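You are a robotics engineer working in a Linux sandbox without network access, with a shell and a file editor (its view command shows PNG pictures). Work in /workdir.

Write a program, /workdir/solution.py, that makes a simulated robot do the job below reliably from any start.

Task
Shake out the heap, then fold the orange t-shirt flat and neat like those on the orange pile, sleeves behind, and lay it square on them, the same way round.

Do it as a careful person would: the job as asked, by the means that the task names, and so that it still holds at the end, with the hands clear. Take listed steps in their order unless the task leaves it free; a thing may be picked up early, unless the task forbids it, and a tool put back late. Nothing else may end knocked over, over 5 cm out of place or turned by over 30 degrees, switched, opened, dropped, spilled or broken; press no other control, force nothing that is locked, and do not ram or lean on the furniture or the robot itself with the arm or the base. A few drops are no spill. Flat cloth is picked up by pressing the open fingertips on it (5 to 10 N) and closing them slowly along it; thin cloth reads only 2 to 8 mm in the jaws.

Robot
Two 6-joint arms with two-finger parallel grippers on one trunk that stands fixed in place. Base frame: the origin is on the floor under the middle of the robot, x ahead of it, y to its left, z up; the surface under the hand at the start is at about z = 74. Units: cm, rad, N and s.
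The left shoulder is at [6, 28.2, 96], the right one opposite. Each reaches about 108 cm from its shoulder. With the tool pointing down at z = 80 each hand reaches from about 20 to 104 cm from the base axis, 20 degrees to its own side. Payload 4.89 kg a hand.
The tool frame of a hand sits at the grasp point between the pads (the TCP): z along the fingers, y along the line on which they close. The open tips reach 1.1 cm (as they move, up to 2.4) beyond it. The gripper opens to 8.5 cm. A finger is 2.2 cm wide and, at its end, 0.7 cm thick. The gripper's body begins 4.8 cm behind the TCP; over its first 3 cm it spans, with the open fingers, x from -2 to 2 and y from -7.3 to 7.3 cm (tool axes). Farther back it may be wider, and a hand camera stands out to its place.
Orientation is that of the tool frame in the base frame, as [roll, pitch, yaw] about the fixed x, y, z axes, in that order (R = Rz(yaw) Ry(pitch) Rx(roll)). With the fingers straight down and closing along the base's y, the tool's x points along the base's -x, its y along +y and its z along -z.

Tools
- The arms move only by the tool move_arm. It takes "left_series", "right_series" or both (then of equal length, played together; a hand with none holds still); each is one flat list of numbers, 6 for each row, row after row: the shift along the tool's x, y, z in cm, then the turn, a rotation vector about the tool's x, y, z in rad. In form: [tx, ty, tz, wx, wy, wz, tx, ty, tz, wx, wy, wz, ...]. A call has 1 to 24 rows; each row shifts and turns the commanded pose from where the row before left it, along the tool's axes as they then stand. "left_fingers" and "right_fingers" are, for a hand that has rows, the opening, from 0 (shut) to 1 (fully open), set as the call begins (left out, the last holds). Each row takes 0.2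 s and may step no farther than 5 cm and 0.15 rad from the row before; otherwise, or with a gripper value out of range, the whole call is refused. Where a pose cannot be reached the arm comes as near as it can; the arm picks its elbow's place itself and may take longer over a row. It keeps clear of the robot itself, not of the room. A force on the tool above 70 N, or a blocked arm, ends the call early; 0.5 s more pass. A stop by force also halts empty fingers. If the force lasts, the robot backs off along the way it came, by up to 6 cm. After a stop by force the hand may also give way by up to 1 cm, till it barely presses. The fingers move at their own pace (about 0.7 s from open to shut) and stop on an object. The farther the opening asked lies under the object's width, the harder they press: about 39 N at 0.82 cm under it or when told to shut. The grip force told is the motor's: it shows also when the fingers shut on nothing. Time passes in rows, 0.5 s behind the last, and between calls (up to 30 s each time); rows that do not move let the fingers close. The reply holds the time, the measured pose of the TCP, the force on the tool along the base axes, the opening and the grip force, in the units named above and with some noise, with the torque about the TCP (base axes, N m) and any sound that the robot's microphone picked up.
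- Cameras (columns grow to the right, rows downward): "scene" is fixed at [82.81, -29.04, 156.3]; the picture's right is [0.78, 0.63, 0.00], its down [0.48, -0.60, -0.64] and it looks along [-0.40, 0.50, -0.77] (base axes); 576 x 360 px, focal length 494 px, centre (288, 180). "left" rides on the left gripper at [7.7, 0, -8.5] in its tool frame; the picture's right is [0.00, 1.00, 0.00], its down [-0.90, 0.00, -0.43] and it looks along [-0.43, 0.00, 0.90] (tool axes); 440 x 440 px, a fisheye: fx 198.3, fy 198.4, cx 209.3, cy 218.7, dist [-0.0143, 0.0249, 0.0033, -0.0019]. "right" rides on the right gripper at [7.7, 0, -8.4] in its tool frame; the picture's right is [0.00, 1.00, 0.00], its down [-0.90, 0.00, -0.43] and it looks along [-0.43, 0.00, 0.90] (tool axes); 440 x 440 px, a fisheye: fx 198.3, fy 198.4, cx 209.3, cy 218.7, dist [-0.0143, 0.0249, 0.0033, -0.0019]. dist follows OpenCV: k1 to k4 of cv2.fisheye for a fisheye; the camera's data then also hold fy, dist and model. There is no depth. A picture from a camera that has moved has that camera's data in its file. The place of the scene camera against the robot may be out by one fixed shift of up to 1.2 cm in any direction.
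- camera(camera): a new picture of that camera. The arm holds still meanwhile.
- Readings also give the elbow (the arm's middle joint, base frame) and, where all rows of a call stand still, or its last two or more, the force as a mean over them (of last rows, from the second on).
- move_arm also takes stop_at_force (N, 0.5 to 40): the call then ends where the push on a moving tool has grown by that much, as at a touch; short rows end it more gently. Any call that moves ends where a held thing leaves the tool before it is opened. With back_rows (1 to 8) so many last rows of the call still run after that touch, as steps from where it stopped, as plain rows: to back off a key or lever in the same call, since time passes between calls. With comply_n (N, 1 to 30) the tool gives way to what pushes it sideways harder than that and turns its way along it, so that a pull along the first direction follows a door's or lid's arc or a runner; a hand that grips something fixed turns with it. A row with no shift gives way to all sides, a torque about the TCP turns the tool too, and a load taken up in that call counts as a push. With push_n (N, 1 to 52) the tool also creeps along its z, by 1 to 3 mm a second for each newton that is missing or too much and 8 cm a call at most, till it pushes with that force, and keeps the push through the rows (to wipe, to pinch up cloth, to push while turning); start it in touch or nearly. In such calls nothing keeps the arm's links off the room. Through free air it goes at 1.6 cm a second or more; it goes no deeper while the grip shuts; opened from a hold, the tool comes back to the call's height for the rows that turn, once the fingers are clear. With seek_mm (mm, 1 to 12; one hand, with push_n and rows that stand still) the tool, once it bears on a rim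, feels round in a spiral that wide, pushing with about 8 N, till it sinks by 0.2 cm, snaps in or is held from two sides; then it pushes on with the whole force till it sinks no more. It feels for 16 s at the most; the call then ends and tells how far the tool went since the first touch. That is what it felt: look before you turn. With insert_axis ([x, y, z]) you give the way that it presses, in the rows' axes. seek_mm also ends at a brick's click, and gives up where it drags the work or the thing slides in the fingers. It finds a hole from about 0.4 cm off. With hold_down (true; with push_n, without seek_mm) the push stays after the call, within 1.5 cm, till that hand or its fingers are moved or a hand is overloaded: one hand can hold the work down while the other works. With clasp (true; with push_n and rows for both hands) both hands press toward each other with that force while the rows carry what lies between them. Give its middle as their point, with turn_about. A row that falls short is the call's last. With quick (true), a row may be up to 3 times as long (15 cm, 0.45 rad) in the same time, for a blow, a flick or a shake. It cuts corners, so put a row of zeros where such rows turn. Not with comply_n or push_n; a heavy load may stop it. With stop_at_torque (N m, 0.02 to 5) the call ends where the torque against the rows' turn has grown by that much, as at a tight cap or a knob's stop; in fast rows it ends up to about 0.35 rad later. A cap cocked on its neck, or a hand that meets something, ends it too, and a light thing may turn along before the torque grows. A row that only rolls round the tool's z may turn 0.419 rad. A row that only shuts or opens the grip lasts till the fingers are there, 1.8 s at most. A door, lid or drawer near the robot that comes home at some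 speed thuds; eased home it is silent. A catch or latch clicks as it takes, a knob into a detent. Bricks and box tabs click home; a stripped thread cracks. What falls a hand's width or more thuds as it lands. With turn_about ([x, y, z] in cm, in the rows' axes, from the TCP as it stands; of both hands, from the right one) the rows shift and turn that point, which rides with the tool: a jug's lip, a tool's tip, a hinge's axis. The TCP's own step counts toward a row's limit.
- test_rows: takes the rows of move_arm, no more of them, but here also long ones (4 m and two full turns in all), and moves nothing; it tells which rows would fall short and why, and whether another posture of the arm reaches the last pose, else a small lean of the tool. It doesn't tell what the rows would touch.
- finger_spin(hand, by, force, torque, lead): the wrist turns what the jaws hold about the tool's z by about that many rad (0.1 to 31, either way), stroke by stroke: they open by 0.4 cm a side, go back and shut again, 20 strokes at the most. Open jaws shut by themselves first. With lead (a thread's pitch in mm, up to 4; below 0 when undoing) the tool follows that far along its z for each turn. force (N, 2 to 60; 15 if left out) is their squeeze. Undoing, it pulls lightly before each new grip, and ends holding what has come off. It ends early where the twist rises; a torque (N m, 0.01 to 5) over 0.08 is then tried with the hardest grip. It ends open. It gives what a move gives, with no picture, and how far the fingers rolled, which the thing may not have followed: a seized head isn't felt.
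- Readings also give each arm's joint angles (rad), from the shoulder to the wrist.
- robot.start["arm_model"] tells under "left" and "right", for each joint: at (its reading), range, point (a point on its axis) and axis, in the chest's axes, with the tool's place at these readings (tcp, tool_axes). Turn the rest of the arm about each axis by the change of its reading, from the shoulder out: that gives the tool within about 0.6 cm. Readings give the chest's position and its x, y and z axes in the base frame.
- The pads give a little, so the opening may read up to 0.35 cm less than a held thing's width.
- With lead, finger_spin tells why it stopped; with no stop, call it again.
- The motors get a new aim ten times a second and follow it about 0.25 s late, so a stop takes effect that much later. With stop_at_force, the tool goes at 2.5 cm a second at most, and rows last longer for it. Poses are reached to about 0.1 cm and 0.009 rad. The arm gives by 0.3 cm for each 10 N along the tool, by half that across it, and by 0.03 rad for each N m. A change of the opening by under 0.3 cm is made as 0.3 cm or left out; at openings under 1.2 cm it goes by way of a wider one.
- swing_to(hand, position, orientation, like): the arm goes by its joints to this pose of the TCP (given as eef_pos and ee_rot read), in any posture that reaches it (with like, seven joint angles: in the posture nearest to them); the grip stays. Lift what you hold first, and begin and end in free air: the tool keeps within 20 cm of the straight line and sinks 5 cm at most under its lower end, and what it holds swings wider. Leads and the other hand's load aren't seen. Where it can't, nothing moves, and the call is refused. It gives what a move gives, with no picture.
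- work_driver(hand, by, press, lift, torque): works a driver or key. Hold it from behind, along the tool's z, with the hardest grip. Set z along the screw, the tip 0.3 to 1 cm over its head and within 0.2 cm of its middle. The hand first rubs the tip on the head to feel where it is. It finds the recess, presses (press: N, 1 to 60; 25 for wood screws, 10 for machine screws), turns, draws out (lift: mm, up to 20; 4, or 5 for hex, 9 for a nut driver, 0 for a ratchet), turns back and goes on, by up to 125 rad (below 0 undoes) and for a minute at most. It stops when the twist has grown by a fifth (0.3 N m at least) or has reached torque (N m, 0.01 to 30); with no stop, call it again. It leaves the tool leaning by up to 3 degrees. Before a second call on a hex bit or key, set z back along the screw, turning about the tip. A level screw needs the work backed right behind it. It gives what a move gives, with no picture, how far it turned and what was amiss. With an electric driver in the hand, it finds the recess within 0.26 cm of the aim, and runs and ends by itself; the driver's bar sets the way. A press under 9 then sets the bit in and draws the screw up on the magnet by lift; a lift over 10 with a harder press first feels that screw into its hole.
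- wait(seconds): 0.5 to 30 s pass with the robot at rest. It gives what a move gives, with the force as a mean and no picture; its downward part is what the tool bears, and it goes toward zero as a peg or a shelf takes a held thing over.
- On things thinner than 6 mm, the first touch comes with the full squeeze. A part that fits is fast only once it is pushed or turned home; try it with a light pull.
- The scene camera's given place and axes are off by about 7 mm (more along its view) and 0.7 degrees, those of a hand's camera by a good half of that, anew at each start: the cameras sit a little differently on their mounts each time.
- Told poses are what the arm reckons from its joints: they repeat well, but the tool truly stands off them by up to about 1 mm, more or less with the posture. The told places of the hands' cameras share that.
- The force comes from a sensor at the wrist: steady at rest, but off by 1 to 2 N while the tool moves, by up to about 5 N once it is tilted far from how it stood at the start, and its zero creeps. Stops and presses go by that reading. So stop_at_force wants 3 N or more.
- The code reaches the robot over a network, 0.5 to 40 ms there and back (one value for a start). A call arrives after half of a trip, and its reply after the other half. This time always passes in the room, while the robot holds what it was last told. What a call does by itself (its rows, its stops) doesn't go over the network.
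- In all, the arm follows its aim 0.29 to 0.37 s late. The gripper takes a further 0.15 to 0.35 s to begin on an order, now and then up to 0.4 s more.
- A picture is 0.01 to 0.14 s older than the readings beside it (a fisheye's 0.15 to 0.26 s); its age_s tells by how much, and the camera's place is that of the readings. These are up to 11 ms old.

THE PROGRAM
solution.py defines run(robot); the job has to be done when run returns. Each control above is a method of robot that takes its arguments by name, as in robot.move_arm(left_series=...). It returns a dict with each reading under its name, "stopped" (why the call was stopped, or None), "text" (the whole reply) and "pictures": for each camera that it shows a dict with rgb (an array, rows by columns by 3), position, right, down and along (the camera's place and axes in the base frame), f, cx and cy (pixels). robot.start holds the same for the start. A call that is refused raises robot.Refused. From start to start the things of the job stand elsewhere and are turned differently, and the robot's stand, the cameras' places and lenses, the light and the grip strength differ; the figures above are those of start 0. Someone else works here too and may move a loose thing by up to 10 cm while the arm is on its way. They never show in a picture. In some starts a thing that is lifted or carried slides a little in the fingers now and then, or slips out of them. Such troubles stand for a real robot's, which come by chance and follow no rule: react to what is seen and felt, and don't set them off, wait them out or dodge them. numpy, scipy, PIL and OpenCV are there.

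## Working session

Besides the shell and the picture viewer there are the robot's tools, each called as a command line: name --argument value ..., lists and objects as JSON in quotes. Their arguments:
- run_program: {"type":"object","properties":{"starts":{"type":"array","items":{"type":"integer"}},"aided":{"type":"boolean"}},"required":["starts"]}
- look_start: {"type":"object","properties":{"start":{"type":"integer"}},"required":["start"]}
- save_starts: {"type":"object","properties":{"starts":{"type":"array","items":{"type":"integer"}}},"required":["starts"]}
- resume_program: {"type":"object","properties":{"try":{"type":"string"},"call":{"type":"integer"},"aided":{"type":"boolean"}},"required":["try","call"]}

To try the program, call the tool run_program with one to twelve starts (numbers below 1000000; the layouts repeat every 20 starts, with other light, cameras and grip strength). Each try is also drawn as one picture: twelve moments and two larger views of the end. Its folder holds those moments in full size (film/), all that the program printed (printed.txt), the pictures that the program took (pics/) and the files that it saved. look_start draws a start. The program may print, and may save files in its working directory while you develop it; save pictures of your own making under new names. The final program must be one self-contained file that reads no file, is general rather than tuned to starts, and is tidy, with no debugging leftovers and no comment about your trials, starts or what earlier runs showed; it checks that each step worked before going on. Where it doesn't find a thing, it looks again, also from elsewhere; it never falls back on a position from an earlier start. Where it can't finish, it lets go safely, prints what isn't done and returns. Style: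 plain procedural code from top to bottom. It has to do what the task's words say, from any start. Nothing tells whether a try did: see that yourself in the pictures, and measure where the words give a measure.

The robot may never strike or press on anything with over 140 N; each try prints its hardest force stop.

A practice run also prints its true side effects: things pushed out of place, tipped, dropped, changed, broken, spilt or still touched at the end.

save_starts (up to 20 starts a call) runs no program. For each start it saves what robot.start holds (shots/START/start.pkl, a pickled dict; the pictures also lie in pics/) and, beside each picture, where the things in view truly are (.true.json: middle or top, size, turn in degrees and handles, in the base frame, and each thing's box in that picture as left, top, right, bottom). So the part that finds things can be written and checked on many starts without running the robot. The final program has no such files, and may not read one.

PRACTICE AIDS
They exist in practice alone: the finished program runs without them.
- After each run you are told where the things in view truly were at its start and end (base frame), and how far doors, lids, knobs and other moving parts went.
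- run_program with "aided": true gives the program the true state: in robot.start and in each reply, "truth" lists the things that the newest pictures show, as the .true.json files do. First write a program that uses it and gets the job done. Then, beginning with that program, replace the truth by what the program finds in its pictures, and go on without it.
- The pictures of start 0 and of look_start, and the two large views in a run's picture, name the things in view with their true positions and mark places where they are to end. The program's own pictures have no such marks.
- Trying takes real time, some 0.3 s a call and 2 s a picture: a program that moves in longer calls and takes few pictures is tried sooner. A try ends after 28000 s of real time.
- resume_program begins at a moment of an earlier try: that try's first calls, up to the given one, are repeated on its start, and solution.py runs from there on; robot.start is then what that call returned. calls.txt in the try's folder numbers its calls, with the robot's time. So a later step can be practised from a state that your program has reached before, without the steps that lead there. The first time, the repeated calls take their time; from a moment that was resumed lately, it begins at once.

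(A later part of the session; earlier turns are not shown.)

```bash
cd /workdir && sed -n 1,480p core.py
```

```text
"""Shake out a heaped orange t-shirt, fold it and lay it on the pile of folded ones.

The shirt is shaken and drawn over the table until it lies flat and face up. It is hung from
one fold line and laid face down, the other side and then the hem are turned over, and the
packet is drawn onto the pile. The hand cameras check each step; after a setback the shirt is
shaken out anew.
"""
from contextlib import suppress
from itertools import combinations

import cv2
import numpy as np
from scipy.ndimage import map_coordinates
from scipy.optimize import least_squares
from scipy.spatial.transform import Rotation

HANDS = ("left", "right")
SIDE = {"left": 1, "right": -1}
SHOULDER = {"left": np.array([6.0, 28.2]), "right": np.array([6.0, -28.2])}
REACH_CENTRE = {"left": np.array([6.0, 41.5]), "right": np.array([6.0, -41.5])}
REACH = 88.0
TABLE = 74.0
FULL_GAP, CLOTH_GAP, ONE_LAYER_GAP, EMPTY_GAP = 8.5, 2.0, 0.265, 0.08
TIME_LIMIT, MOST_SETBACKS, MOST_LIFTS = 2000.0, 30, 5

# The top-down map of the table: its first cell, its cell size and its cells' places.
MAP_ORIGIN = np.array([12.0, -55.0])
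CELL = 0.25
MAP_XY = MAP_ORIGIN + CELL * np.stack(np.mgrid[0:400, 0:520], -1)

# The spread-out shirt, measured from the middle of its hem: toward the neck, and sideways.
HALF_WIDTH = 15.7
NECK = np.array([[41.3, 0.0]] + [[u, side * v] for side in (-1, 1)
                                 for u, v in ((41.4, 2.0), (41.9, 3.7), (42.5, 5.0), (41.5, 6.3), (40.6, 7.5))])
HEM_FOLD, SHOULDER_FOLD = 9.5, 10.3
PACKET_LENGTH = 23.4

state = {}


class Setback(Exception):
    """A step did not work out."""


def require(condition, trouble):
    if not condition:
        raise Setback(trouble)


# ---------------------------------------------------------------- geometry

def unit(v):
    return np.asarray(v, float) / (np.linalg.norm(v) + 1e-9)


def distance(a, b):
    return np.linalg.norm(np.subtract(a, b), axis=-1)


def across(v):
    """The level direction a quarter turn to the left of v."""
    return np.array([-v[1], v[0]])


def axes_of(along):
    return np.array([along, across(along)])


def heading(v):
    return np.degrees(np.arctan2(v[1], v[0]))


def direction(degrees):
    return np.array([np.cos(np.radians(degrees)), np.sin(np.radians(degrees))])


def at_height(xy, height):
    return np.array([xy[0], xy[1], TABLE + height])


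def tool_down(yaw=0.0, lean=(0.0, 0.0)):
    """Fingers down and turned by yaw; then pointed toward the level vector lean, by its length in degrees."""
    tilt = Rotation.from_rotvec(np.radians([lean[1], -lean[0], 0.0]))
    return (tilt * Rotation.from_euler("z", yaw, degrees=True)).as_matrix() @ np.diag([-1.0, 1.0, -1.0])


def tip_reach(gap):
    """How far the fingertips stand beyond the TCP at this opening."""
    return np.sqrt(5.715 ** 2 - (gap / 2 - 0.55) ** 2) - 3.29


def tips_at(xy, height, axes, gap=0.0):
    """The pose with the fingertips' middle over xy and their lowest corner at this height over the table."""
    drop = 1.1 * abs(axes[2, 0]) + (gap / 2 + 0.7) * abs(axes[2, 1])
    return at_height(xy, height + drop) - tip_reach(gap) * axes[:, 2], axes


def reach_lean(hand, xy, height):
    """The forward lean of the fingers that lets the arm reach a far or high place."""
    strain = max(1.2 * (xy[0] - 74), 2.4 * (distance(xy, REACH_CENTRE[hand]) - 79))
    return np.array([np.clip(strain + 0.45 * height, 0, 28), 0.0])


# ---------------------------------------------------------------- motion

def reading(hand, name):
    return np.array(state["reply"][f"{hand}_{name}"], float)


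def measured_pose(hand):
    return reading(hand, "eef_pos"), Rotation.from_euler("xyz", reading(hand, "ee_rot")).as_matrix()


def play(tracks, gaps=None, **options):
    """Send each hand through its list of poses, one pose a row."""
    robot, aim = state["robot"], state["aim"]
    for first in range(0, len(next(iter(tracks.values()))), 24):
        call, ends = dict(options), {}
        for hand, track in tracks.items():
            poses = [aim[hand], *track[first:first + 24]]
            call[f"{hand}_series"] = [
                float(v) for (place, axes), (next_place, next_axes) in zip(poses, poses[1:])
                for v in (*(axes.T @ (next_place - place)), *Rotation.from_matrix(axes.T @ next_axes).as_rotvec())]
            if gaps and hand in gaps:
                call[f"{hand}_fingers"] = float(gaps[hand] / FULL_GAP)
            ends[hand] = poses[-1]
        try:
            state["reply"] = robot.move_arm(**call)
        except robot.Refused as refusal:
            raise Setback(f"a move was refused ({refusal})")
        stopped = state["reply"]["stopped"]
        short = "out of reach" in state["reply"]["text"] and any(
            distance(reading(hand, "eef_pos"), ends[hand][0]) > 0.6 for hand in tracks)
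        aim.update({hand: measured_pose(hand) for hand in tracks} if stopped or short or "push_n" in options else ends)
        if stopped and "stop_at_force" in options:
            return
        require(not stopped and not short, f"a move ended early ({stopped or 'out of reach'})")


def pose_numbers(hand, pose):
    """A pose as place, yaw and lean, with the yaw in the range that this hand's wrist covers."""
    place, axes = pose
    lean = unit(axes[:2, 2]) * np.degrees(np.arccos(np.clip(-axes[2, 2], -1, 1)))
    yaw = heading(-(tool_down() @ tool_down(0, lean).T @ axes)[:2, 0])
    return np.array([*place, (yaw + 35 * SIDE[hand] + 180) % 360 - 180 - 35 * SIDE[hand], *lean])


def move(ways, gaps=None, step=4.5, **options):
    """Move the hands together in straight lines through their poses, step cm a row at most."""
    turn = min(24, 2.2 * step) if step > 5 else 8
    if step > 5:
        options["quick"] = True
    stops = {hand: [pose_numbers(hand, pose) for pose in [state["aim"][hand], *way]] for hand, way in ways.items()}
    legs = np.diff(list(stops.values()), axis=1)
    swing = np.linalg.norm(legs[..., 4:], axis=-1)
    sizes = np.maximum(np.linalg.norm(legs[..., :3], axis=-1) / step,
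                       np.hypot(abs(legs[..., 3]) + 0.6 * swing, swing) / turn)
    counts = np.maximum(np.ceil(sizes.max(0)), 1).astype(int)
    play({hand: [(row[:3], tool_down(row[3], row[4:])) for start, end, count in zip(stop, stop[1:], counts)
                 for row in np.linspace(start, end, count + 1)[1:]] for hand, stop in stops.items()}, gaps, **options)


def travel(poses, gaps=None):
    """Take both hands through free air to their poses, keeping them apart on the way."""
    ways = {hand: [] for hand in HANDS}
    for pair in (state["aim"], poses):
        apart = (pair["left"][0] - pair["right"][0])[:2]
        lacking = 26 - np.linalg.norm(apart)
        if lacking > 2:
            for hand in HANDS:
                ways[hand].append((pair[hand][0] + (*(SIDE[hand] * lacking / 2 * unit(apart)), 3), pair[hand][1]))
    move({hand: ways[hand] + [poses[hand]] for hand in HANDS}, gaps, step=9)


def shifted(hand, shift):
    place, axes = state["aim"][hand]
    return place + shift, axes


def parked(hand):
    """A pose high on the hand's own side, out of the other one's way."""
    return at_height((50, state["work"][1] + 42 * SIDE[hand]), 40), tool_down()


def other(hand):
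    return HANDS[hand == "left"]


def set_fingers(hands, gap, **options):
    play({hand: [state["aim"][hand]] for hand in hands}, {hand: gap for hand in hands}, **options)


def holding(hand):
    return EMPTY_GAP < reading(hand, "finger_gap") < CLOTH_GAP


def check_hold(hands):
    for hand in hands:
        require(holding(hand), f"the {hand} hand holds no cloth")


def pinch(grips, gap, least=EMPTY_GAP):
    """Press the open fingertips on the cloth and close them along it.

    Each hand's grip is a place, the tool's axes and a step into the cloth; a hand that reads
    less than least tries once more, that much farther in.
    """
    travel({hand: tips_at(xy, 12, axes, gap) for hand, (xy, axes, _) in grips.items()}, {hand: gap for hand in grips})
    for second_try in (False, True):
        move({hand: [tips_at(xy, height, axes, gap) for height in (1.8, 0.4)] for hand, (xy, axes, _) in grips.items()})
        set_fingers(grips, 0, push_n=6)
        grips = {hand: (xy + deeper, axes, deeper) for hand, (xy, axes, deeper) in grips.items()
                 if reading(hand, "finger_gap") < least}
        if second_try or not grips:
            break
        gap += 1
        set_fingers(grips, gap)
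        move({hand: [shifted(hand, (0, 0, 3))] for hand in grips})
    check_hold(HANDS)


def press_on(hand, xy, axes, top, bottom, force):
    """Lower the open fingertips between two heights till they press. Returns the height at which they end."""
    move({hand: [tips_at(xy, height, axes, FULL_GAP) for height in (top + 5, top)]}, {hand: FULL_GAP})
    move({hand: [tips_at(xy, bottom, axes, FULL_GAP)]}, stop_at_force=force)
    return reading(hand, "eef_pos")[2] - tips_at(xy, 0, axes, FULL_GAP)[0][2]


def lift(hand, rise):
    move({hand: [shifted(hand, (0, 0, rise))]})


# ---------------------------------------------------------------- vision

def picture(camera):
    return state["robot"].camera(camera=camera)["pictures"][camera]


def project(pic, points):
    """The pixels of points in a hand camera's picture, and whether each is in view ahead of the fingers."""
    rays = points - np.asarray(pic["position"])
    x, y, z = (rays @ np.asarray(pic[name]) for name in ("right", "down", "along"))
    radius = np.hypot(x, y) + 1e-9
    angle = np.arctan2(radius, z)
    scale = angle * np.polyval([*pic["dist"][::-1], 1.0], angle ** 2) / radius
    pixels = np.stack([pic["cx"] + pic["f"] * scale * x, pic["cy"] + pic["fy"] * scale * y], -1)
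    inside = np.all((pixels > 3) & (pixels < np.array(pic["rgb"].shape[1::-1]) - 4), -1)
    return pixels.astype(np.float32), inside & (angle < 1.03) & (y < 0.1 * z)


def level_points(xy, height):
    return np.dstack([xy, np.full(xy.shape[:2], TABLE + height)])


def disc(radius):
    size = 2 * int(round(radius / CELL)) + 1
    return cv2.getStructuringElement(cv2.MORPH_ELLIPSE, (size, size))


def morph(mask, operation, radius):
    return cv2.morphologyEx(mask.astype(np.uint8), operation, disc(radius)) > 0


def depth_inside(mask):
    """Each cell's distance from the mask's outline in cm, negative outside."""
    inner, outer = (cv2.distanceTransform(m.astype(np.uint8), cv2.DIST_L2, 5) for m in (mask, ~mask))
    return CELL * np.where(mask, inner - 0.5, 0.5 - outer)


def contours(mask):
    return cv2.findContours(mask.astype(np.uint8), cv2.RETR_EXTERNAL, cv2.CHAIN_APPROX_NONE)[0]


def filled(shapes):
    return cv2.drawContours(np.zeros(MAP_XY.shape[:2], np.uint8), shapes, -1, 1, cv2.FILLED) > 0


def outline(mask):
    return MAP_ORIGIN + CELL * max(contours(mask), key=len)[:, 0, ::-1]


def sample(layer, xy):
    """A map layer's values at these places."""
    cells = (np.asarray(xy) - MAP_ORIGIN) / CELL
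    return map_coordinates(layer, cells.reshape(-1, 2).T, float, order=1, mode="nearest").reshape(cells.shape[:-1])


def top_view(pic, height):
    """What a picture shows on the level at this height over the table, as map layers."""
    pixels, seen = project(pic, level_points(MAP_XY, height))
    rgb = cv2.remap(cv2.GaussianBlur(pic["rgb"], (0, 0), 0.6).astype(np.float32), pixels, None, cv2.INTER_LINEAR) + 2
    red, yellow = np.log(rgb[..., 0] / rgb[..., 1]), np.log(rgb[..., 1] / rgb[..., 2])
    grey = seen & (abs(red) < 0.15) & (abs(yellow) < 0.2) & (rgb[..., 1] > 50) & (rgb.max(-1) < 245)
    if grey.any():
        red, yellow = red - np.median(red[grey]), yellow - np.median(yellow[grey])
    orange = seen & (red > np.where(rgb[..., 0] > 240, 0.2, 0.33)) & (red > 0.75 * yellow) & (yellow > 0.12)
    orange = morph(orange, cv2.MORPH_OPEN, 0.25)
    cloth = filled(contours(morph(orange, cv2.MORPH_CLOSE, 1.0)))
    pale = seen & ~orange
    if orange.any():
        pale &= rgb[..., 1] > 1.35 * np.median(rgb[..., 1][orange])
    warmth = red + yellow
    coloured = morph(seen & ((warmth > 0.19) | (warmth < -0.4)) & (rgb.max(-1) > 25), cv2.MORPH_OPEN, 0.75)
    return {"seen": seen, "depth": depth_inside(cloth), "pale": pale, "coloured": coloured}


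def merged_view(pics, height):
    """The mean of several pictures' top views."""
    views = [top_view(pic, height) for pic in pics]
    seen = np.any([view["seen"] for view in views], 0)
    return {"seen": seen,
            "cloth": sum(np.clip(view["depth"], -3, 3) * view["seen"] for view in views) > 0,
            "pale": np.any([view["pale"] for view in views], 0),
            "coloured": seen & np.all([view["coloured"] | ~view["seen"] for view in views], 0)}


def patches(cloth):
    """The separate pieces of a mask of cloth, largest first."""
    found = sorted(contours(cloth), key=cv2.contourArea, reverse=True)
    return [filled([contour]) for contour in found if cv2.contourArea(contour) * CELL ** 2 > 80]


def bounding_box(mask):
    """The middle, the two axes and the two sizes of the smallest rectangle round a mask."""
    middle, size, turn = cv2.minAreaRect(outline(mask).astype(np.float32))
    return np.array(middle), axes_of(direction(turn)), np.array(size) + CELL


def squareness(mask):
    return cv2.contourArea(cv2.convexHull(outline(mask).astype(np.float32))) / bounding_box(mask)[2].prod()


def cloth_share(mask):
    """The share of each cell's surroundings that is cloth."""
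    kernel = disc(4.5).astype(np.float32)
    return cv2.filter2D(mask.astype(np.float32), -1, kernel / kernel.sum())


def corners(mask):
    """The places where the outline juts out, each with its share of cloth."""
    edge = outline(mask)
    share = sample(cloth_share(mask), edge)
    found = []
    for i in np.argsort(share):
        sharpest = share[i] <= share[distance(edge, edge[i]) < 3.5].min()
        if share[i] < 0.44 and sharpest and all(distance(edge[i], p) > 3.5 for p, _ in found):
            found.append((edge[i], share[i]))
    return found


def grip_point(mask, corner, radius=2.8):
    """A place just inside a corner of the cloth."""
    return MAP_XY[mask & (distance(MAP_XY, corner) < radius)].mean(0)


def print_places(view, mask):
    """The places at which the pale print shows on a piece of cloth."""
    hull = filled([cv2.convexHull(max(contours(mask), key=len))])
    pale = view["pale"] & morph(hull, cv2.MORPH_ERODE, 1.0)
    groups = contours(morph(pale, cv2.MORPH_DILATE, 0.75))
    return MAP_XY[pale & filled(sorted(groups, key=cv2.contourArea)[-1:])]


def fit_outline(mask, shape, guesses):
    """The numbers for which the places shape(numbers) lie best on the outline, and their mean misfit."""
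    depth = depth_inside(mask)
    fits = [least_squares(lambda p: sample(depth, shape(p)), guess, loss="soft_l1", f_scale=0.3) for guess in guesses]
    best = min(fits, key=lambda fit: fit.cost)
    return best.x, abs(best.fun).mean()


def fit_neck(mask, hem, axes, offset):
    """How far the neck lies from its place on a flat shirt, along and across; and the misfit."""
    return fit_outline(mask, lambda p: hem + (NECK + p) @ axes, [[0.1, offset + v] for v in (-2.3, 0.1, 2.3)])


def top_height(pics, place):
    """The height over the table at which two pictures agree best round a place."""
    spots = place + np.stack(np.mgrid[-8:8:0.25, -6:6:0.25], -1)

    def likeness(height):
        shots = [cv2.remap(pic["rgb"][..., 1].astype(np.float32), project(pic, level_points(spots, height))[0],
                           None, cv2.INTER_LINEAR).ravel() for pic in pics]
        return np.corrcoef(*shots)[0, 1]

    return max(np.arange(1.0, 14.0, 0.2), key=likeness)


# ---------------------------------------------------------------- looking round

def look_down(middle, height, spread=13.0):
    """Hold both hands over a place, fingers open, and take their pictures."""
    travel({hand: (at_height(np.add(middle, (8.5, SIDE[hand] * spread)), height), tool_down()) for hand in HANDS},
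           {hand: FULL_GAP for hand in HANDS})
    move({hand: [state["aim"][hand]] for hand in HANDS})
    return [picture(hand) for hand in HANDS]


def surveys():
    """Sets of pictures of the whole table, from one place after another."""
    for middle, height, spread in (((56, 3), 44, 18), ((62, 8), 40, 26), ((50, 0), 50, 14)):
        pics = look_down(middle, height, spread)
        move({"left": [(state["aim"]["left"][0], tool_down(0, (16, 0)))]}, step=10)
        yield pics + [picture("left")]


def find_work_place(room):
    """The middle of the roomiest bare stretch of table that both arms reach well."""
    middles = np.array([[x, y] for x in np.arange(54.0, 61.0) for y in np.arange(-12.0, 15.0)])
    spine = np.array([[x, 0] for x in np.arange(-4.0, 19.0, 2)])
    clearance = sample(room, middles[:, None] + spine).min(1)
    return middles[np.argmax(clearance - 0.02 * abs(middles[:, 1]) - 0.05 * abs(middles[:, 0] - 56))]


def look_at_table():
    """Find the heap, the pile and a place to work. Returns the view and the heap's mask."""
    for pics in surveys():
        view = merged_view(pics, 2.0)
        found = sorted(patches(view["cloth"])[:2], key=squareness)
        if len(found) == 2 and squareness(found[1]) > 0.86:
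            heap, pile = found
            taken = (view["coloured"] & ~morph(heap, cv2.MORPH_DILATE, 3.0)) | ~view["seen"]
            state["room"] = -depth_inside(taken & (MAP_XY[..., 0] < REACH))
            state["work"] = find_work_place(state["room"])
            state["pile"], state["by_pile"] = MAP_XY[pile].mean(0), morph(pile, cv2.MORPH_DILATE, 2.0)
            return shirt_in(pics)
    raise Setback("the heap and the pile were not both found")


def shirt_in(pics, level=0.8):
    """The pictures' view, and the mask of the largest piece of cloth beside the pile."""
    view = merged_view(pics, level)
    found = patches(view["cloth"] & ~state["by_pile"])
    require(found, "the shirt is not in view")
    return view, found[0]


def look_at_shirt(middle, height, level=0.8):
    return shirt_in(look_down(middle, height), level)


def look_at_pile():
    """Two pictures of the pile from the left hand."""
    pics = []
    for side in (-7, 7):
        spot = min(state["pile"][0] - 7, 80), state["pile"][1] + side
        move({"left": [(at_height(spot, 31), tool_down(0, (18, 0)))], "right": [parked("right")]},
             {"left": FULL_GAP}, step=10)
        move({"left": [state["aim"]["left"]]})
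        pics.append(picture("left"))
    return pics


def pile_in(view):
    found = patches(view["cloth"])
    require(found, "the pile is not in view")
    return min(found, key=lambda mask: distance(MAP_XY[mask].mean(0), state["pile"]))


# ---------------------------------------------------------------- hanging cloth from both hands

def pair_pose(middle, half, height, lean, line=(0.0, 1.0), tilt=0.0):
    """Both hands' poses for holding cloth stretched along a line, which runs from the right hand to the left."""
    line, poses = np.asarray(line), {}
    for hand in HANDS:
        xy = middle + SIDE[hand] * half * line
        pointing = reach_lean(hand, xy, height) + (tilt, 0) - SIDE[hand] * lean * line
        poses[hand] = tips_at(xy, height, tool_down(heading(line) + state["grip_yaw"][hand], pointing))
    return poses


def move_pair(poses, **options):
    move({hand: [pose[hand] for pose in poses] for hand in HANDS}, **options)


def hang_up(left, right, hang, height, slack, deeper=0.0, least=EMPTY_GAP):
    """Lift the cloth by two places and turn it across the robot's front. Returns half the hands' distance.

    The fingers close across the line between the places, and lean only along it.
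    """
```

```bash
cd /workdir && sed -n 480,960p core.py
```

```text
    """
    middle, line, half = (left + right) / 2, unit(left - right), distance(left, right) / 2
    state["grip_yaw"] = {hand: yaw + 180 * (direction(heading(line) + yaw)[0] < -0.6)
                         for hand, yaw in zip(HANDS, (180, 0))}
    lean, grips = 20 if half < 13 else 8, {}
    for hand, xy in zip(HANDS, (left, right)):
        pointing = (reach_lean(hand, xy, 0) @ line - SIDE[hand] * lean) * line
        grips[hand] = xy, tool_down(heading(line) + state["grip_yaw"][hand], pointing), deeper - SIDE[hand] * 0.5 * line
    pinch(grips, 4.2, least)
    rising = [pair_pose(middle, half, 4, lean, line)]
    half, turn = max(half - slack, 6.5), (heading(line) + 90) % 360 - 180
    for part in np.linspace(0, 1, 7)[1:]:
        rising.append(pair_pose(middle + (hang - middle) * part, half, 4 + (height - 4) * min(1, 1.25 * part),
                                lean + (35 - lean) * part, direction(90 + min(1, 1.3 * (1 - part)) * turn)))
    move_pair(rising, step=6)
    check_hold(HANDS)
    return half


def pull_between_hands():
    return (reading("right", "wrist_force")[1] - reading("left", "wrist_force")[1]) / 2


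def stretch(hang, half, height, step):
    """Move the hands apart until the cloth between them pulls. Returns half the distance at which it is just taut."""
    slack, pull = pull_between_hands(), 0.0
    while half < 27 and pull < 1.8:
        half += step if pull < 0.8 else step / 2
        move_pair([pair_pose(hang, half, height, 35)])
        check_hold(HANDS)
        pull = pull_between_hands() - slack
    return half - np.clip((pull - 2.0) / 4, 0.0, step)


def shake(hang, half, height):
    flicks = [pair_pose(hang + (x, 0), half - 0.4, height + z, 35) for x, z in ((3, 7), (3, 7), (-3, -4), (-3, -4))]
    move_pair(flicks * 2 + [pair_pose(hang, half, height, 35)], step=14.5)
    check_hold(HANDS)


def let_go(middle, half, height, gap):
    check_hold(HANDS)
    set_fingers(HANDS, gap)
    move_pair([pair_pose(middle, half + 1, height, 10)], step=9)


# ---------------------------------------------------------------- moving cloth with one hand

def draw_in(hand):
    """Lift the cloth that one hand holds clear of everything, shake it and draw it over the work place."""
    place, work = state["aim"][hand][0], state["work"]

    def pose(xy, height):
        return tips_at(xy, height, tool_down(0, reach_lean(hand, xy, height)))

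    far = place[0] > 70
    clear = [pose(place[:2], 25), pose((70, work[1]), 44)] if far else [pose(place[:2], 50)]
    move({hand: clear + [pose(work - (18, 0), 54)], other(hand): [parked(other(hand))] * (len(clear) + 1)}, step=6)
    move({hand: [pose(work - (x, 0), height) for x, height in ((22, 43), (22, 43), (18, 54), (18, 54)) * 2]}, step=14.5)
    move({hand: [pose(work - (20, 0), 44), pose((work[0] + 17, work[1] / 3), 5)]})
    set_fingers([hand], 4.2)
    lift(hand, 12)
    state["lifts"] = 0


def loose_end(mask):
    """One of the places just inside the cloth that jut out, are easy to reach and are far from other things."""
    inner = depth_inside(mask) > 1.5
    spots = MAP_XY[inner]
    merit = np.clip(state["room"][inner], 0, 8) - 12 * cloth_share(mask)[inner] - 0.1 * distance(spots, state["work"])
    return spots[np.random.choice(np.argsort(-merit)[:100])]


def fetch(spot):
    """Pinch the cloth with one hand, at whatever height it lies, and draw it in."""
    hand = "left" if spot[1] > 0 else "right"
    axes = tool_down(0, reach_lean(hand, spot, 0))
    travel({hand: tips_at(spot, 15, axes, 4.2), other(hand): parked(other(hand))}, {hand: 4.2})
    move({hand: [tips_at(spot, 0.3, axes, 4.2)]}, stop_at_force=4)
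    set_fingers([hand], 0, push_n=6)
    check_hold([hand])
    draw_in(hand)


def free_hands():
    """Lay down whatever the hands still hold, and take them up and apart."""
    first, last = sorted(HANDS, key=holding)
    for hand in (first, last):
        if hand == last and holding(hand):
            with suppress(Setback):
                draw_in(hand)
        with suppress(Setback):
            set_fingers([hand], 4.2)
        for shift in ((0, 0, 6), (0, 6 * SIDE[hand], 5)):
            with suppress(Setback):
                move({hand: [shifted(hand, shift)]})


def search_shirt():
    """Take the shirt off the pile if it lies there, and look for it all over the table."""
    if "pile_height" in state and top_height(look_at_pile(), state["pile"]) > state["pile_height"] + 1.2:
        fetch(state["pile"] - (3, 0))
    for pics in surveys():
        with suppress(Setback):
            return shirt_in(pics)
    raise Setback("the shirt was not found")


# ---------------------------------------------------------------- shaking out

def arm_clearance(left, right):
    """How far each hand at these places stays on its own side of the other arm; 0 if one is out of reach."""
    clearance = distance(left, right)
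    for hand, own, others in (("left", left, right), ("right", right, left)):
        if distance(own, REACH_CENTRE[hand]) > REACH or own[0] > REACH:
            return 0.0
        beyond, beside = axes_of(unit(own - SHOULDER[hand])) @ (others - own)
        if beyond < 0:
            clearance = min(clearance, -SIDE[hand] * beside)
    return clearance


def hands_for(first, second):
    """The two places as those of the left and the right hand, or None if the hands cannot take both."""
    if distance(first, second) < 14 or sample(state["room"], [first, second]).min() < 4.5:
        return None
    grips = max((first, second), (second, first), key=lambda pair: arm_clearance(*pair))
    just_tried = distance(grips, state["grips"]).max() < 1.5
    return grips if arm_clearance(*grips) > 9.5 and not just_tried else None


def find_hem(mask):
    """A straight end of the hem's width between square corners: those corners and the direction into the cloth."""
    depth = depth_inside(mask)
    shape = np.array([[0, v] for v in np.linspace(-14, 14, 11)]
                     + [[u, side * HALF_WIDTH] for u in np.linspace(1.5, 16, 6) for side in (-1, 1)])
    best, hem = 1.3, None
    for (p, _), (q, _) in combinations(corners(mask), 2):
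        for inward in (across(unit(p - q)), across(unit(q - p))):
            misfit = abs(sample(depth, (p + q) / 2 + shape @ axes_of(inward))).mean()
            if 26 < distance(p, q) < 35 and misfit < best:
                best, hem = misfit, (p, q, inward)
    return hem


def face_up(view, mask, middle, inward):
    """Whether the print's wide lower end shows where a shirt with this hem has it."""
    midriff = abs((MAP_XY - middle) @ across(inward)) < 11
    u, v = axes_of(inward) @ (print_places(view, mask & midriff) - middle).T
    if len(u) * CELL ** 2 < 10:
        return False
    lowest = np.percentile(u, 3)
    one_side, other_side = np.percentile(v[u < lowest + 3.5], [1, 99])
    return 14 < lowest < 22 and other_side - one_side > 7.8 and abs(one_side + other_side) < 7


def fit_flat_shirt(mask, middle, inward):
    """The middle of the hem and the direction to the neck if the shirt lies at its full length, else None."""
    def hem_shape(p):
        shape = [[0, v] for v in np.linspace(-13, 13, 11)] + [[u, side * p[3]] for u in range(2, 20, 3) for side in (-1, 1)]
        return p[:2] + shape @ axes_of(direction(np.degrees(p[2])))

    fit, hem_misfit = fit_outline(mask, hem_shape, [[*middle, np.radians(heading(inward)), HALF_WIDTH]])
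    axes = axes_of(direction(np.degrees(fit[2])))
    shift, neck_misfit = fit_neck(mask, fit[:2], axes, 0.0)
    if max(hem_misfit, neck_misfit) < 0.4 and fit[3] > HALF_WIDTH - 0.9 and -1.4 < shift[0] < 2.3 and abs(shift[1]) < 2.5:
        return fit[:2], unit((NECK[0] + shift) @ axes)
    return None


def choose_grips(mask, candidates, drawn):
    """The corners to lift crumpled cloth by: far apart or, once it has been drawn out, its tail and one next to it."""
    def merit(pair):
        (p, a), (q, b) = pair
        if drawn is None:
            return distance(p, q) - 15 * (a + b)
        trailing = max(-p @ drawn - 25 * a, -q @ drawn - 25 * b)
        return 3 * trailing - abs(distance(p, q) - 32) / 3 - 25 * (a + b) - 0.1 * (p + q) @ drawn

    for (p, _), (q, _) in sorted(combinations(candidates, 2), key=merit, reverse=True):
        grips = hands_for(grip_point(mask, p), grip_point(mask, q))
        if grips:
            return grips
    return None


def shake_and_lay(left, right, trail=None, by_hem=False):
    """Shake the cloth out by two places and draw it over the table. Returns the direction in which the hands drew.

    The cloth ends on that side of the line between the places to which trail points. Hands that are
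    far apart end higher, over what stands beside the work place.
    """
    state["lifts"], state["grips"] = state["lifts"] + 1, (left, right)
    ahead = np.array([1.0 if trail is None else np.sign(trail @ across(left - right)), 0.0])
    work, hang = state["work"], state["work"] - 6 * ahead
    if by_hem:
        half = stretch(hang, hang_up(left, right, hang, 50, 0.5, trail, ONE_LAYER_GAP), 50, 0.8)
    else:
        half = stretch(hang, hang_up(left, right, hang, 50, 1.0), 50, 1.4)
    shake(hang, half, 50)
    low = np.clip(half - 14, 4, 8)
    move_pair([pair_pose(work + x * ahead, half, height, lean)
               for x, height, lean in ((-24, 47, 30), (-19, 39, 28), (14, low + 2.5, 15), (20, low, 12))])
    let_go(work + 21.5 * ahead, half, low + 7, 4.5)
    return ahead


def spread_out(view, mask):
    """Shake and lay the shirt until it lies flat and face up, pointing toward the robot or away from it.

    It is lifted by corners until the hem shows, by its top if need be to bring its face up, and last
    by the hem. When that gets nowhere, it is hung from one hand so that its folds fall out.
    """
    held, drawn = None, None
    while state["reply"]["time"] < TIME_LIMIT:
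        hem, candidates, grips, trail = find_hem(mask), corners(mask), None, None
        if hem:
            p, q, inward = hem
            face = held == "top" or face_up(view, mask, (p + q) / 2, inward)
            flat = face and held == "hem" and abs(inward[0]) > 0.9 and fit_flat_shirt(mask, (p + q) / 2, inward)
            if flat:
                state["lifts"] = MOST_LIFTS
                return mask, *flat
            if face and held != "hem":
                grips = hands_for(*(grip_point(mask, corner) + 0.8 * inward for corner in (p, q)))
            held, trail = "hem" if grips else "top", -inward if face and not grips else inward
            grips = grips or choose_grips(mask, [c for c in candidates if (c[0] - p) @ inward > 15], None)
        else:
            held, grips = "corners", choose_grips(mask, candidates, drawn)
        if grips and state["lifts"] < MOST_LIFTS + {"corners": 0, "top": 2, "hem": 4}[held]:
            drawn = shake_and_lay(*grips, trail, held == "hem")
        else:
            fetch(loose_end(mask))
            held, drawn = None, None
        view, mask = look_at_shirt(state["work"], 42)
    raise Setback("the shirt would not lie flat in time")


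# ---------------------------------------------------------------- folding

def fold_place():
    return np.array([54.0, state["work"][1]])


def fold_first_side(mask, hem, along):
    """Hang the shirt from one fold line, so that this side falls behind, and draw it face down over the table."""
    work, axes = fold_place(), axes_of(along)
    local = (outline(mask) - hem) @ axes.T
    top = local[abs(local[:, 1] - SHOULDER_FOLD) < 0.5, 0].max()
    left, right = hem + np.array([[1.6, HEM_FOLD], [top - 1.6, SHOULDER_FOLD]]) @ axes
    half = stretch(work + (6, 0), hang_up(left, right, work + (6, 0), 40, 0.2, np.zeros(2)), 40, 0.7)
    shake(work + (6, 0), half, 40)
    move_pair([pair_pose(work + (x, 0), half, height, lean, tilt=tilt)
               for x, height, lean, tilt in ((27, 38, 28, 0), (15, 25, 25, 0), (-9, 5, 15, 8), (-13, 1.2, 10, 12))],
              step=3.5)
    let_go(work - (14.5, 0), half, 11, 3.5)


def measure_folded_side():
    """Check the first fold. Returns the shirt's mask, the fold's end at the hem, its axes and its distance from the neck."""
    _, mask = look_at_shirt(fold_place(), 38)
    edge = outline(mask)
    shape = np.array([[u, 0] for u in range(3, 37, 3)] + [[0, w] for w in range(3, 22, 3)])
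    fit, fold_misfit = fit_outline(mask, lambda p: p[:2] + shape @ axes_of(direction(np.degrees(p[2]) - 90)),
                                   [[np.percentile(edge[:, 0], 10), np.percentile(edge[:, 1], 92), 0.01]])
    corner, axes = fit[:2], axes_of(direction(np.degrees(fit[2]) - 90))
    shift, neck_misfit = fit_neck(mask, corner, axes, 9.3)
    require(fold_misfit < 0.35 and neck_misfit < 0.55 and -1 < shift[0] < 2.8 and 7.8 < shift[1] < 11.4,
            "the first side is not folded straight")
    return mask, corner, axes, shift[1]


def turn_over(grips, ends, over, rest, leans=None):
    """Pinch the cloth at each hand's grip and carry it in an arc to its end, in the direction over."""
    def axes(hand, part):
        yaw = (heading(over) + 45 * SIDE[hand]) % 180 - 90 - 45 * SIDE[hand]
        return tool_down(yaw, -30 * part * over + (leans[hand] if leans else 0))

    pinch({hand: (grips[hand], axes(hand, 0), 0.7 * over) for hand in HANDS}, 3.6)
    ways = {}
    for hand in HANDS:
        span = ends[hand] - grips[hand]
        ways[hand] = [tips_at(grips[hand] + span * (1 - np.cos(np.pi * part)) / 2,
                              0.4 + (rest[hand] - 0.4) * part + 0.3 * np.linalg.norm(span) * np.sin(np.pi * part),
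                              axes(hand, part)) for part in np.linspace(0, 1, 13)[1:]]
    move(ways, step=3.5)
    check_hold(HANDS)
    set_fingers(HANDS, 3.0)
    move({hand: [tips_at(ends[hand] + 4.5 * over, rest[hand], axes(hand, 0.3), 3.0)] for hand in HANDS}, step=1.5)
    move({hand: [tips_at(ends[hand] + 5 * over, 13, axes(hand, 0.3))] for hand in HANDS})


def fold_second_side(mask, corner, axes, neck):
    """Turn the other side over onto the back, by its hem corner and its sleeve."""
    local = (outline(mask) - corner) @ axes.T
    hem_edge = np.percentile(local[local[:, 0] < 6, 1], 90)
    tip = local[np.argmax(local @ (0.5, 1))]
    require(21.5 < hem_edge < 27 and tip[1] > 27, "the second side does not lie spread out")
    sleeve = (grip_point(mask, corner + tip @ axes, 3.2) - corner) @ axes.T
    places = {"left": np.array([1.8, hem_edge - 1.0]), "right": sleeve}
    widths = {"left": np.clip(2 * (hem_edge - HALF_WIDTH), 16.0, 17.0), "right": np.clip(2 * neck, 18.7, 19.5)}
    roundness = {"left": 3.0, "right": 2.0}
    turn_over({hand: corner + place @ axes for hand, place in places.items()},
              {hand: corner + (u, 2 * widths[hand] + roundness[hand] - w) @ axes for hand, (u, w) in places.items()},
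              -axes[1], {"left": 2.2, "right": 3.0})


def measure_strip():
    """Check that both sides lie on the back. Returns the strip's mask, its middle and the direction to its collar."""
    _, mask = look_at_shirt(fold_place() - (5, 0), 36, 1.2)
    middle, sides, size = bounding_box(mask)
    require(42 < size.max() < 46 and 17 < size.min() < 21.6, "the sides are not folded to the pile's width")
    along = sides[np.argmax(size)]
    return mask, middle, -np.sign(along[1]) * along


def fold_in_half(mask, middle, along):
    """Turn the hem over onto the collar."""
    axes = axes_of(along)
    local = (outline(mask) - middle) @ axes.T
    top, hem = local[:, 0].max(), np.median(local[(local[:, 0] < 0) & (abs(local[:, 1]) < 6), 0])
    low, high = np.percentile(local[local[:, 0] < hem + 5, 1], [8, 92])
    chest = np.percentile(local[abs(local[:, 0] - top + 9) < 4, 1], [10, 90]).mean()
    start, half = hem + 2.6, (high - low) / 2 - 2.4
    end = 2 * (top - PACKET_LENGTH) - start - 2.5
    far = {hand: SIDE[hand] * (1 if middle[1] > 7 else -1) for hand in HANDS}
    turn_over({hand: middle + (start, (low + high) / 2 + far[hand] * half) @ axes for hand in HANDS},
              {hand: middle + (end, chest + far[hand] * half) @ axes for hand in HANDS}, along,
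              {"left": 3.4, "right": 3.4}, {hand: (10 - 15 * far[hand]) * axes[1] for hand in HANDS})


def measure_packet(along):
    """Check the folded shirt. Returns the middle of its fold edge and the direction from there to its collar."""
    _, mask = look_at_shirt(fold_place() - (5, 10), 32, 2.5)
    edge = outline(mask)

    def packet_shape(p):
        shape = [[0, v] for v in np.linspace(-7, 7, 8)] + [[u, side * p[3]] for u in range(2, 19, 2) for side in (-1, 1)]
        return p[:2] + shape @ axes_of(direction(np.degrees(p[2])))

    guess = np.percentile(edge @ along, 5) * along + np.percentile(edge @ across(along), [10, 90]).mean() * across(along)
    fit, misfit = fit_outline(mask, packet_shape, [[*guess, np.radians(heading(along)), 9.2]])
    along = direction(np.degrees(fit[2]))
    length, extent = abs((edge - fit[:2]) @ axes_of(along).T).max(0)
    require(misfit < 0.45 and 19.5 < length < 24 and 16.8 < 2 * fit[3] < 21 and extent < fit[3] + 1.6,
            "the folded shirt is not square")
    return fit[:2], along


# ---------------------------------------------------------------- the pile

def print_tip(view, mask, axes):
    """The place of the print's upper end on a folded shirt with these axes."""
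    local = print_places(view, mask) @ axes.T
    require(len(local) * CELL ** 2 > 8, "the print does not show")
    return np.array([np.percentile(local[:, 0], 99.5), np.median(local[:, 1])]) @ axes


def measure_pile():
    """Look at the pile and feel its height.

    Returns its middle, its axes (toward its collar, and sideways), its size along these and its print's tip.
    """
    pics = look_at_pile()
    height = top_height(pics, state["pile"])
    view = merged_view(pics, height)
    mask = pile_in(view)
    middle, sides, size = bounding_box(mask)
    marks = print_places(view, mask)
    require(len(marks) * CELL ** 2 > 8 and squareness(mask) > 0.86, "the pile was not made out")
    offset = sides @ (middle - marks.mean(0))
    long = int(np.argmax(abs(offset)))
    axes = axes_of(sides[long] * np.sign(offset[long]))
    felt = press_on("left", middle, tool_down(heading(axes[0]), 20 * axes[0]), height + 3, max(height - 2, 0.5), 4)
    require(state["reply"]["stopped"], "the pile's top was not felt")
    lift("left", 15)
    state["pile"], state["by_pile"], state["pile_height"] = middle, morph(mask, cv2.MORPH_DILATE, 2.0), felt
    return middle, axes, size[[long, 1 - long]], print_tip(view, mask, axes)


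def take_packet(edge, along):
    """Grip the middle of the fold edge with the left hand, one finger under it, and lift till the packet hangs.

    The right hand holds the packet meanwhile, so that the jaws get deep enough to take the sleeves too.
    """
    gap, yaw = 6.5, heading(along) + 90
    axes = tool_down(yaw, 48 * along)
    upward = axes[:, 1] * np.sign(axes[2, 1])

    def finger_at(reach, height):
        return at_height(edge + reach * along, height) - tip_reach(gap) * axes[:, 2] + (gap / 2 + 0.7) * upward, axes

    move({"left": [finger_at(-3, 12)]}, {"left": gap}, step=9)
    press_on("right", edge + 14 * along, tool_down(yaw + 90, -25 * along), 6, 0.8, 4)
    move({"left": [finger_at(-3, 1.5), finger_at(-2.5, 0.2), finger_at(-1.5, 0.0)]})
    move({"left": [finger_at(4.0, 0.05)]}, step=1.0)
    play({"left": [shifted("left", (0, 0, 0.06 * k)) for k in range(1, 6)]}, {"left": 0})
    check_hold(["left"])
    move({"right": [shifted("right", (0, 0, 13)), parked("right")]}, step=9)
    move({"left": [tips_at(edge + reach * along, height, tool_down(yaw, pitch * along))
                   for reach, height, pitch in ((8.6, 12, 30), (13.6, 20, 10), (13.6, 28, 0))]}, step=3)
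    check_hold(["left"])


def lay_on_pile(middle, axes, size):
    """Lower the hanging packet at the pile's far end and draw it back onto the pile, collar up."""
    def over(reach, height, pitch, gap=0.0):
        """The pose with the fingertips at this reach from the pile's near edge and this height over it."""
        return tips_at(middle + (reach - size[0] / 2) * axes[0], state["pile_height"] + height,
                       tool_down(heading(axes[0]) - 88, pitch * axes[0]), gap)

    move({"left": [over(2, 24.3, 18), over(21, 21, 25)]}, step=3)
    check_hold(["left"])
    move({"left": [over(20.3, 16, 38), over(13.7, 10, 49), over(8.0, 4.6, 60), over(4.6, 1.1, 60, 4.2),
                   over(5.3, 0.8, 62, 4.2)]}, step=2.5)
    check_hold(["left"])
    set_fingers(["left"], 4.2)
    move({"left": [over(-3, 1.1, 62, 4.2), over(-6, 12, 35)]}, step=3.5)


def pat_flat(middle, axes, size):
    """Press the shirt on the pile lightly with the open fingertips, from its fold toward its collar."""
    for reach in (3, 9, 15.5):
        press_on("left", middle + (reach - size[0] / 2) * axes[0], tool_down(heading(axes[0]), 20 * axes[0]),
                 state["pile_height"] + 6, state["pile_height"] + 0.6, 8)
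        lift("left", 10)


def check_on_pile(middle, axes, size, tip):
    """Check that the shirt lies on the pile, with its print over the pile's and nothing standing out."""
    pics = look_at_pile()
    height = top_height(pics, middle)
    require(1.2 < height - state["pile_height"] < 5.0, "the shirt does not lie flat on the pile")
    view = merged_view(pics, height)
    off = axes @ (print_tip(view, pile_in(view), axes) - tip)
    require(-0.4 < off[0] < 2.4 and abs(off[1]) < 1.9, "the shirt does not lie square on the pile")
    local = (outline(pile_in(merged_view(pics, state["pile_height"]))) - middle) @ axes.T
    require(np.all(local.min(0) > -size / 2 - (2.2, 2.5)) and np.all(local.max(0) < size / 2 + (4.0, 2.5)),
            "the shirt stands out over the pile")


# ---------------------------------------------------------------- the job

def run(robot):
    state.update(robot=robot, reply=robot.start, lifts=0, grips=np.zeros((2, 2)))
    state["aim"] = {hand: measured_pose(hand) for hand in HANDS}
    for _ in range(MOST_SETBACKS):
        undone = "shaken out, folded or laid on the pile"
        try:
            flat = spread_out(*(search_shirt() if "work" in state else look_at_table()))
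            undone = "folded or laid on the pile"
            fold_first_side(*flat)
            fold_second_side(*measure_folded_side())
            mask, middle, along = measure_strip()
            fold_in_half(mask, middle, along)
            packet = measure_packet(along)
            undone = "laid square on the pile"
            middle, axes, size, tip = measure_pile()
            take_packet(*packet)
            lay_on_pile(middle, axes, size)
            pat_flat(middle, axes, size)
            check_on_pile(middle, axes, size, tip)
            print("The shirt lies folded on the pile.")
            return
        except Setback as setback:
            print(f"Setback: {setback}.")
            free_hands()
        if state["reply"]["time"] > TIME_LIMIT - 200:
            break
    print(f"Not done: the shirt is not {undone}.")
```

```bash
cd /workdir && cat dev.py && cat build.py && cat m8.py && cat fin.py && cat summ.py && ls runs | tail -20
```

```text
# ======== dev hooks
import builtins as _b, traceback as _tb


def _f(x):
    if isinstance(x, np.ndarray):
        return "mask%.0f" % (x.sum() * CELL ** 2) if x.dtype == bool else "[" + " ".join("%.2f" % v for v in x.ravel()[:6]) + "]"
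    if isinstance(x, (float, np.floating)):
        return "%.2f" % x
    if isinstance(x, dict):
        return "{}"
    if isinstance(x, (tuple, list)):
        return "(" + ", ".join(map(_f, x)) + ")"
    return str(x)


def print(*a):
    with open("log.txt", "a") as f:
        f.write(" ".join(map(_f, a)) + "\n")


def trace(tag):
    r = state["reply"]
    print(" ", tag, "t=%.1f" % r["time"], "call", state.get("calls", 0), *["%s %s F%s gap %.2f" % (h[0], r[h + "_eef_pos"], r[h + "_wrist_force"], r[h + "_finger_gap"]) for h in HANDS])
    for t in r.get("truth") or []:
        if t["name"] == "orange t-shirt" and tag not in ("pinch",):
            print("      ", str(t["own_corners"]), "neck", str(t["neck"]), "open", t["lies_open"], "top", t["top_z"])
        if tag == "check_on_pile" and "orange" in t["name"]:
            print("TRUTH", repr(t))


def _wrap(name, traced=False, shown=True):
    inner = globals()[name]

    def outer(*a, **k):
        out = inner(*a, **k)
        if shown:
            print(name, "->", out)
        if traced:
            trace(name)
        if FORCE.pop(name, None):
            raise Setback("forced after " + name)
        return out
    globals()[name] = outer


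for _n in ("fit_outline", "find_hem", "face_up", "choose_grips", "top_height", "find_work_place", "measure_pile", "print_tip", "stretch", "press_on", "bounding_box"):
    if _n != "bounding_box":
        _wrap(_n)
for _n in ("pinch", "hang_up", "shake", "draw_in", "fetch", "take_packet", "lay_on_pile", "pat_flat", "measure_folded_side", "measure_strip", "measure_packet"):
    _wrap(_n, True, False)
_wrap("shirt_in", True)
_require, _play, _picture, _run = require, play, picture, run
FORCE = {}


def require(condition, trouble):
    import sys
    fr = sys._getframe(1)
    if fr.f_code.co_name.startswith(("measure_", "check_on", "fold_second")):
        print("  check", fr.f_code.co_name, bool(condition), *[k + "=" + _f(v) for k, v in fr.f_locals.items() if k in ("size", "length", "extent", "hem_edge", "tip", "off", "height")],
              *([fr.f_locals["local"].min(0), fr.f_locals["local"].max(0)] if fr.f_code.co_name == "check_on_pile" and "local" in fr.f_locals else []))
    _require(condition, trouble)


def play(tracks, gaps=None, **options):
    try:
        state["calls"] = state.get("calls", 0) + (len(next(iter(tracks.values()))) + 23) // 24
        _play(tracks, gaps, **options)
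    finally:
        notes = [l[:230] for l in state["reply"].get("text", "").split("\n") if "out of reach" in l or "stopped" in l or "sound" in l or "heard" in l]
        if notes:
            import sys
            print("NOTE", [sys._getframe(i).f_code.co_name for i in (2, 3)], notes)
            trace("note")


def picture(camera):
    state["calls"] = state.get("calls", 0) + 1
    return _picture(camera)


def run(robot):
    key = KEYS.get(round(float(robot.start["pictures"]["scene"]["position"][0]), 2), 0) if "scene" in robot.start.get("pictures", {}) else 0
    for options in VARIANTS:
        globals().update(options[key % len(options)])
        print("variant", str(options[key % len(options)]))
    try:
        _run(robot)
    except Exception:
        print("CRASH", _tb.format_exc()[-900:])


_check = check_on_pile


def dev_views(middle):
    trace("check_on_pile")
    move({"left": [(at_height((min(middle[0] - 7, 84), middle[1] - 3.3), 30), tool_down(-155))]}, {"left": FULL_GAP}, step=10)
    move({"left": [state["aim"]["left"]]})
    picture("left")
    away = (at_height((min(middle[0] - 12, 76), middle[1] - 42), 30), tool_down())
    move({"left": [(at_height((66, middle[1] + 6), 32), tool_down())], "right": [away]}, step=10)
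    move({"right": [(at_height((min(middle[0] - 3, 85), middle[1] - 30), 9), tool_down(90, (0, 50)))]}, step=9)
    move({"right": [state["aim"]["right"]]})
    picture("right")
    move({"right": [away]}, step=10)


def check_on_pile(middle, axes, size, tip):
    try:
        _check(middle, axes, size, tip)
    except Setback as e:
        print("Setback:", str(e))
    print("PILE", middle, axes[0], size, state["pile_height"])
    if SIDE_VIEW:
        try:
            dev_views(middle)
            picture("scene")
        except Setback as e:
            print("Setback: dev", str(e))


SIDE_VIEW = True
"""build.py main.py start... : solution.py with KEYS = {scene x: index in the list}"""
import sys, pickle
keys={round(float(pickle.load(open(f'shots/{s}/start.pkl','rb'))['pictures']['scene']['position'][0]),2):i for i,s in enumerate(sys.argv[2:])}
assert len(keys)==len(sys.argv[2:])
open('solution.py','w').write(open('core.py').read()+open('dev.py').read()+f'\nKEYS = {keys}\n'+open(sys.argv[1]).read())
VARIANTS = [[dict(GRIP_DEPTH=3.5), dict(GRIP_DEPTH=4.0)]]
TIME_LIMIT = 330.0
"""final state per run: truth numbers and top/side views before and after the pat"""
import sys,glob,re,cv2,numpy as np
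from devlib import *
rows=[]
for d in sys.argv[1:]:
    log=open(d+'/log.txt').read()
    T=[eval(l[6:]) for l in log.split('\n') if l.startswith('TRUTH')]
    S=[t for t in T if t['name']=='orange t-shirt']; P=[t for t in T if t['name'].startswith('folded') and t['centre'][2]>76]
    if not S or not P: continue
    P=P[0]; a=np.radians(P['yaw']+90); A=np.array([[np.cos(a),np.sin(a)],[-np.sin(a),np.cos(a)]]); c=np.array(P['centre'][:2])
    tops=[float((re.findall(n+r" t=.*\n.*top ([\d.]+)",log) or [74])[-1])-74 for n in ("measure_strip","measure_packet")]
    pm=np.array(re.findall(r'PILE \[(\S+) (\S+)\]',log)[-1],float)
    out='%-8s strip %.1f pk %.1f meas %s'%(d.split('_')[-1],*tops,np.round(A@(pm-c),1))
    for s in S[-1:]:
        k=(np.array(s['corners'])[:,:2]-c)@A.T; n=A@(np.array(s['neck'][:2])-c)
        out+=' | top %.1f u %.1f %.1f v %.1f %.1f neck %.1f %.1f'%(s['top_z']-78.2,k[:,0].min()+11.45,k[:,0].max()-11.45,k[:,1].min()+9.45,k[:,1].max()-9.45,*n)
    print(out)
    L=[loadpic(f) for f in sorted(glob.glob(d+'/pics/*_left.png'))]; L=[p for p in L if p['along'][0]<-0.2][-1:]
    R=[loadpic(f) for f in sorted(glob.glob(d+'/pics/*_right.png'))]; R=[p for p in R if p['along'][1]>0.8 and p['position'][2]<88][-1:]
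    ims=[]
    for p in L:
        g=np.linspace(15,-15,270); U,V=np.meshgrid(g,g[15:-15],indexing='ij'); xy=c+U[...,None]*A[0]+V[...,None]*A[1]
        uv=project(p,np.dstack([xy,np.full(U.shape,80.)])).astype(np.float32); im=cv2.remap(p['rgb'],uv[...,0],uv[...,1],cv2.INTER_CUBIC)
        cv2.rectangle(im,(int(120-9.45*9),int(135-11.45*9)),(int(120+9.45*9),int(135+11.45*9)),(0,255,255),1); ims.append(im)
    sv=[]
    for p in R:
        u=np.linspace(-15,15,240); z=np.linspace(85,73,96); U,Z=np.meshgrid(u,z); xy=c+U[...,None]*A[0]-5*A[1]
        uv=project(p,np.dstack([xy,Z])).astype(np.float32); sv.append(cv2.remap(p['rgb'],uv[...,0],uv[...,1],cv2.INTER_CUBIC))
    im=np.vstack([(ims or [np.zeros((270,240,3),np.uint8)])[0],(sv or [np.zeros((96,240,3),np.uint8)])[0]]); im=(255*(im/255.)**0.75).astype(np.uint8); cv2.putText(im,d.split('_')[-1],(4,14),0,0.5,(0,255,255),1); rows.append(im)
n=min(6,len(rows))
while len(rows)%n: rows.append(rows[0]*0)
save('viz/z.png',np.vstack([np.hstack(rows[i:i+n]) for i in range(0,len(rows),n)]))
"""one line per run: what happened"""
import sys,re
for d in sys.argv[1:]:
    out=[]
    for l in open(d+'/log.txt'):
        l=l.strip()
        if l.startswith('variant'): out.append(re.sub(r"[{}' ]|variant|LENGTHWISE|HEM_INSET|LAST_|SLEEVE_","",l)[:28])
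        elif l.startswith('choose_grips'): out.append('c' if 'None' not in l else 'c!')
        elif l.startswith('face_up'): out.append('H+' if 'True' in l else 'H-')
        elif l.startswith('fit_outline'):
            v=re.findall(r'-?\d+\.\d+',l)
            out.append('n(%s,%s|%s)'%tuple(v) if len(v)==3 else '%s'%v[-1])
        elif l.startswith('check '):
            w=l.split(); t={'measure_folded_side':'S1','fold_second_side':'s','measure_strip':'S2','measure_packet':'PK','measure_pile':'pile','check_on_pile':'ON'}[w[1]]
            x=' '.join(w[3:]); 
            if t=='ON': x=re.sub(r'size=\[.*?\] tip=\[.*?\] ','',x); 
            if t=='ON' and w[2]=='True' and x.count('[')<3 or t=='pile' and w[2]=='True': continue
            out.append(t+('' if w[2]=='True' else '!!')+' '+re.sub(r'[a-z_]+=','',x))
        elif l.startswith('Setback'): out.append('<<'+re.sub(r'a move ended early|stopped in |; the commanded.*','',l[9:])[:50]+'>>\n    ')
        elif l.startswith('NOTE') and 'as was asked' in l: out.append('.')
        elif l.startswith('NOTE') and 'held thing' not in l: out.append(l[:200])
        elif l.startswith('NOTE'): out.append(l.split(']')[0][5:]+']')
        elif l.startswith(('draw_in','fetch')): out.append(l.split()[0])
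        elif l.startswith(('The shirt','Not done','CRASH')): out.append(l[:600])
    print(d.split('/')[-1],' '.join(out))
028_start38
029_start29
030_start32
031_start32
032_start41
032_start43
032_start44
032_start45
032_start47
032_start49
032_start50
032_start52
032_start53
032_start54
032_start55
032_start57
033_start49
034_start41
035_start49
036_start41
```

```bash
cd /workdir && cp core.py solution.py && ls runs/032_start41 runs/032_start41/film && python3 -m pyflakes solution.py; awk '{ if (length($0) > 120) print FILENAME": "FNR": "length($0) }' solution.py; nproc; free -g | head -2
```

```text
runs/032_start41:
calls.txt
film
film.png
log.txt
pics
printed.txt
solution.py

runs/032_start41/film:
00_0s.png
01_25s.png
02_44s.png
03_73s.png
04_91s.png
05_122s.png
06_147s.png
07_186s.png
08_226s.png
09_282s.png
10_333s.png
11_391s.png
solution.py: 639: 124
solution.py: 645: 122
solution.py: 739: 125
solution.py: 817: 121
solution.py: 820: 121
2
               total        used        free      shared  buff/cache   available
Mem:               3           0           3           0           0           3
python3.13: No module named pyflakes
```

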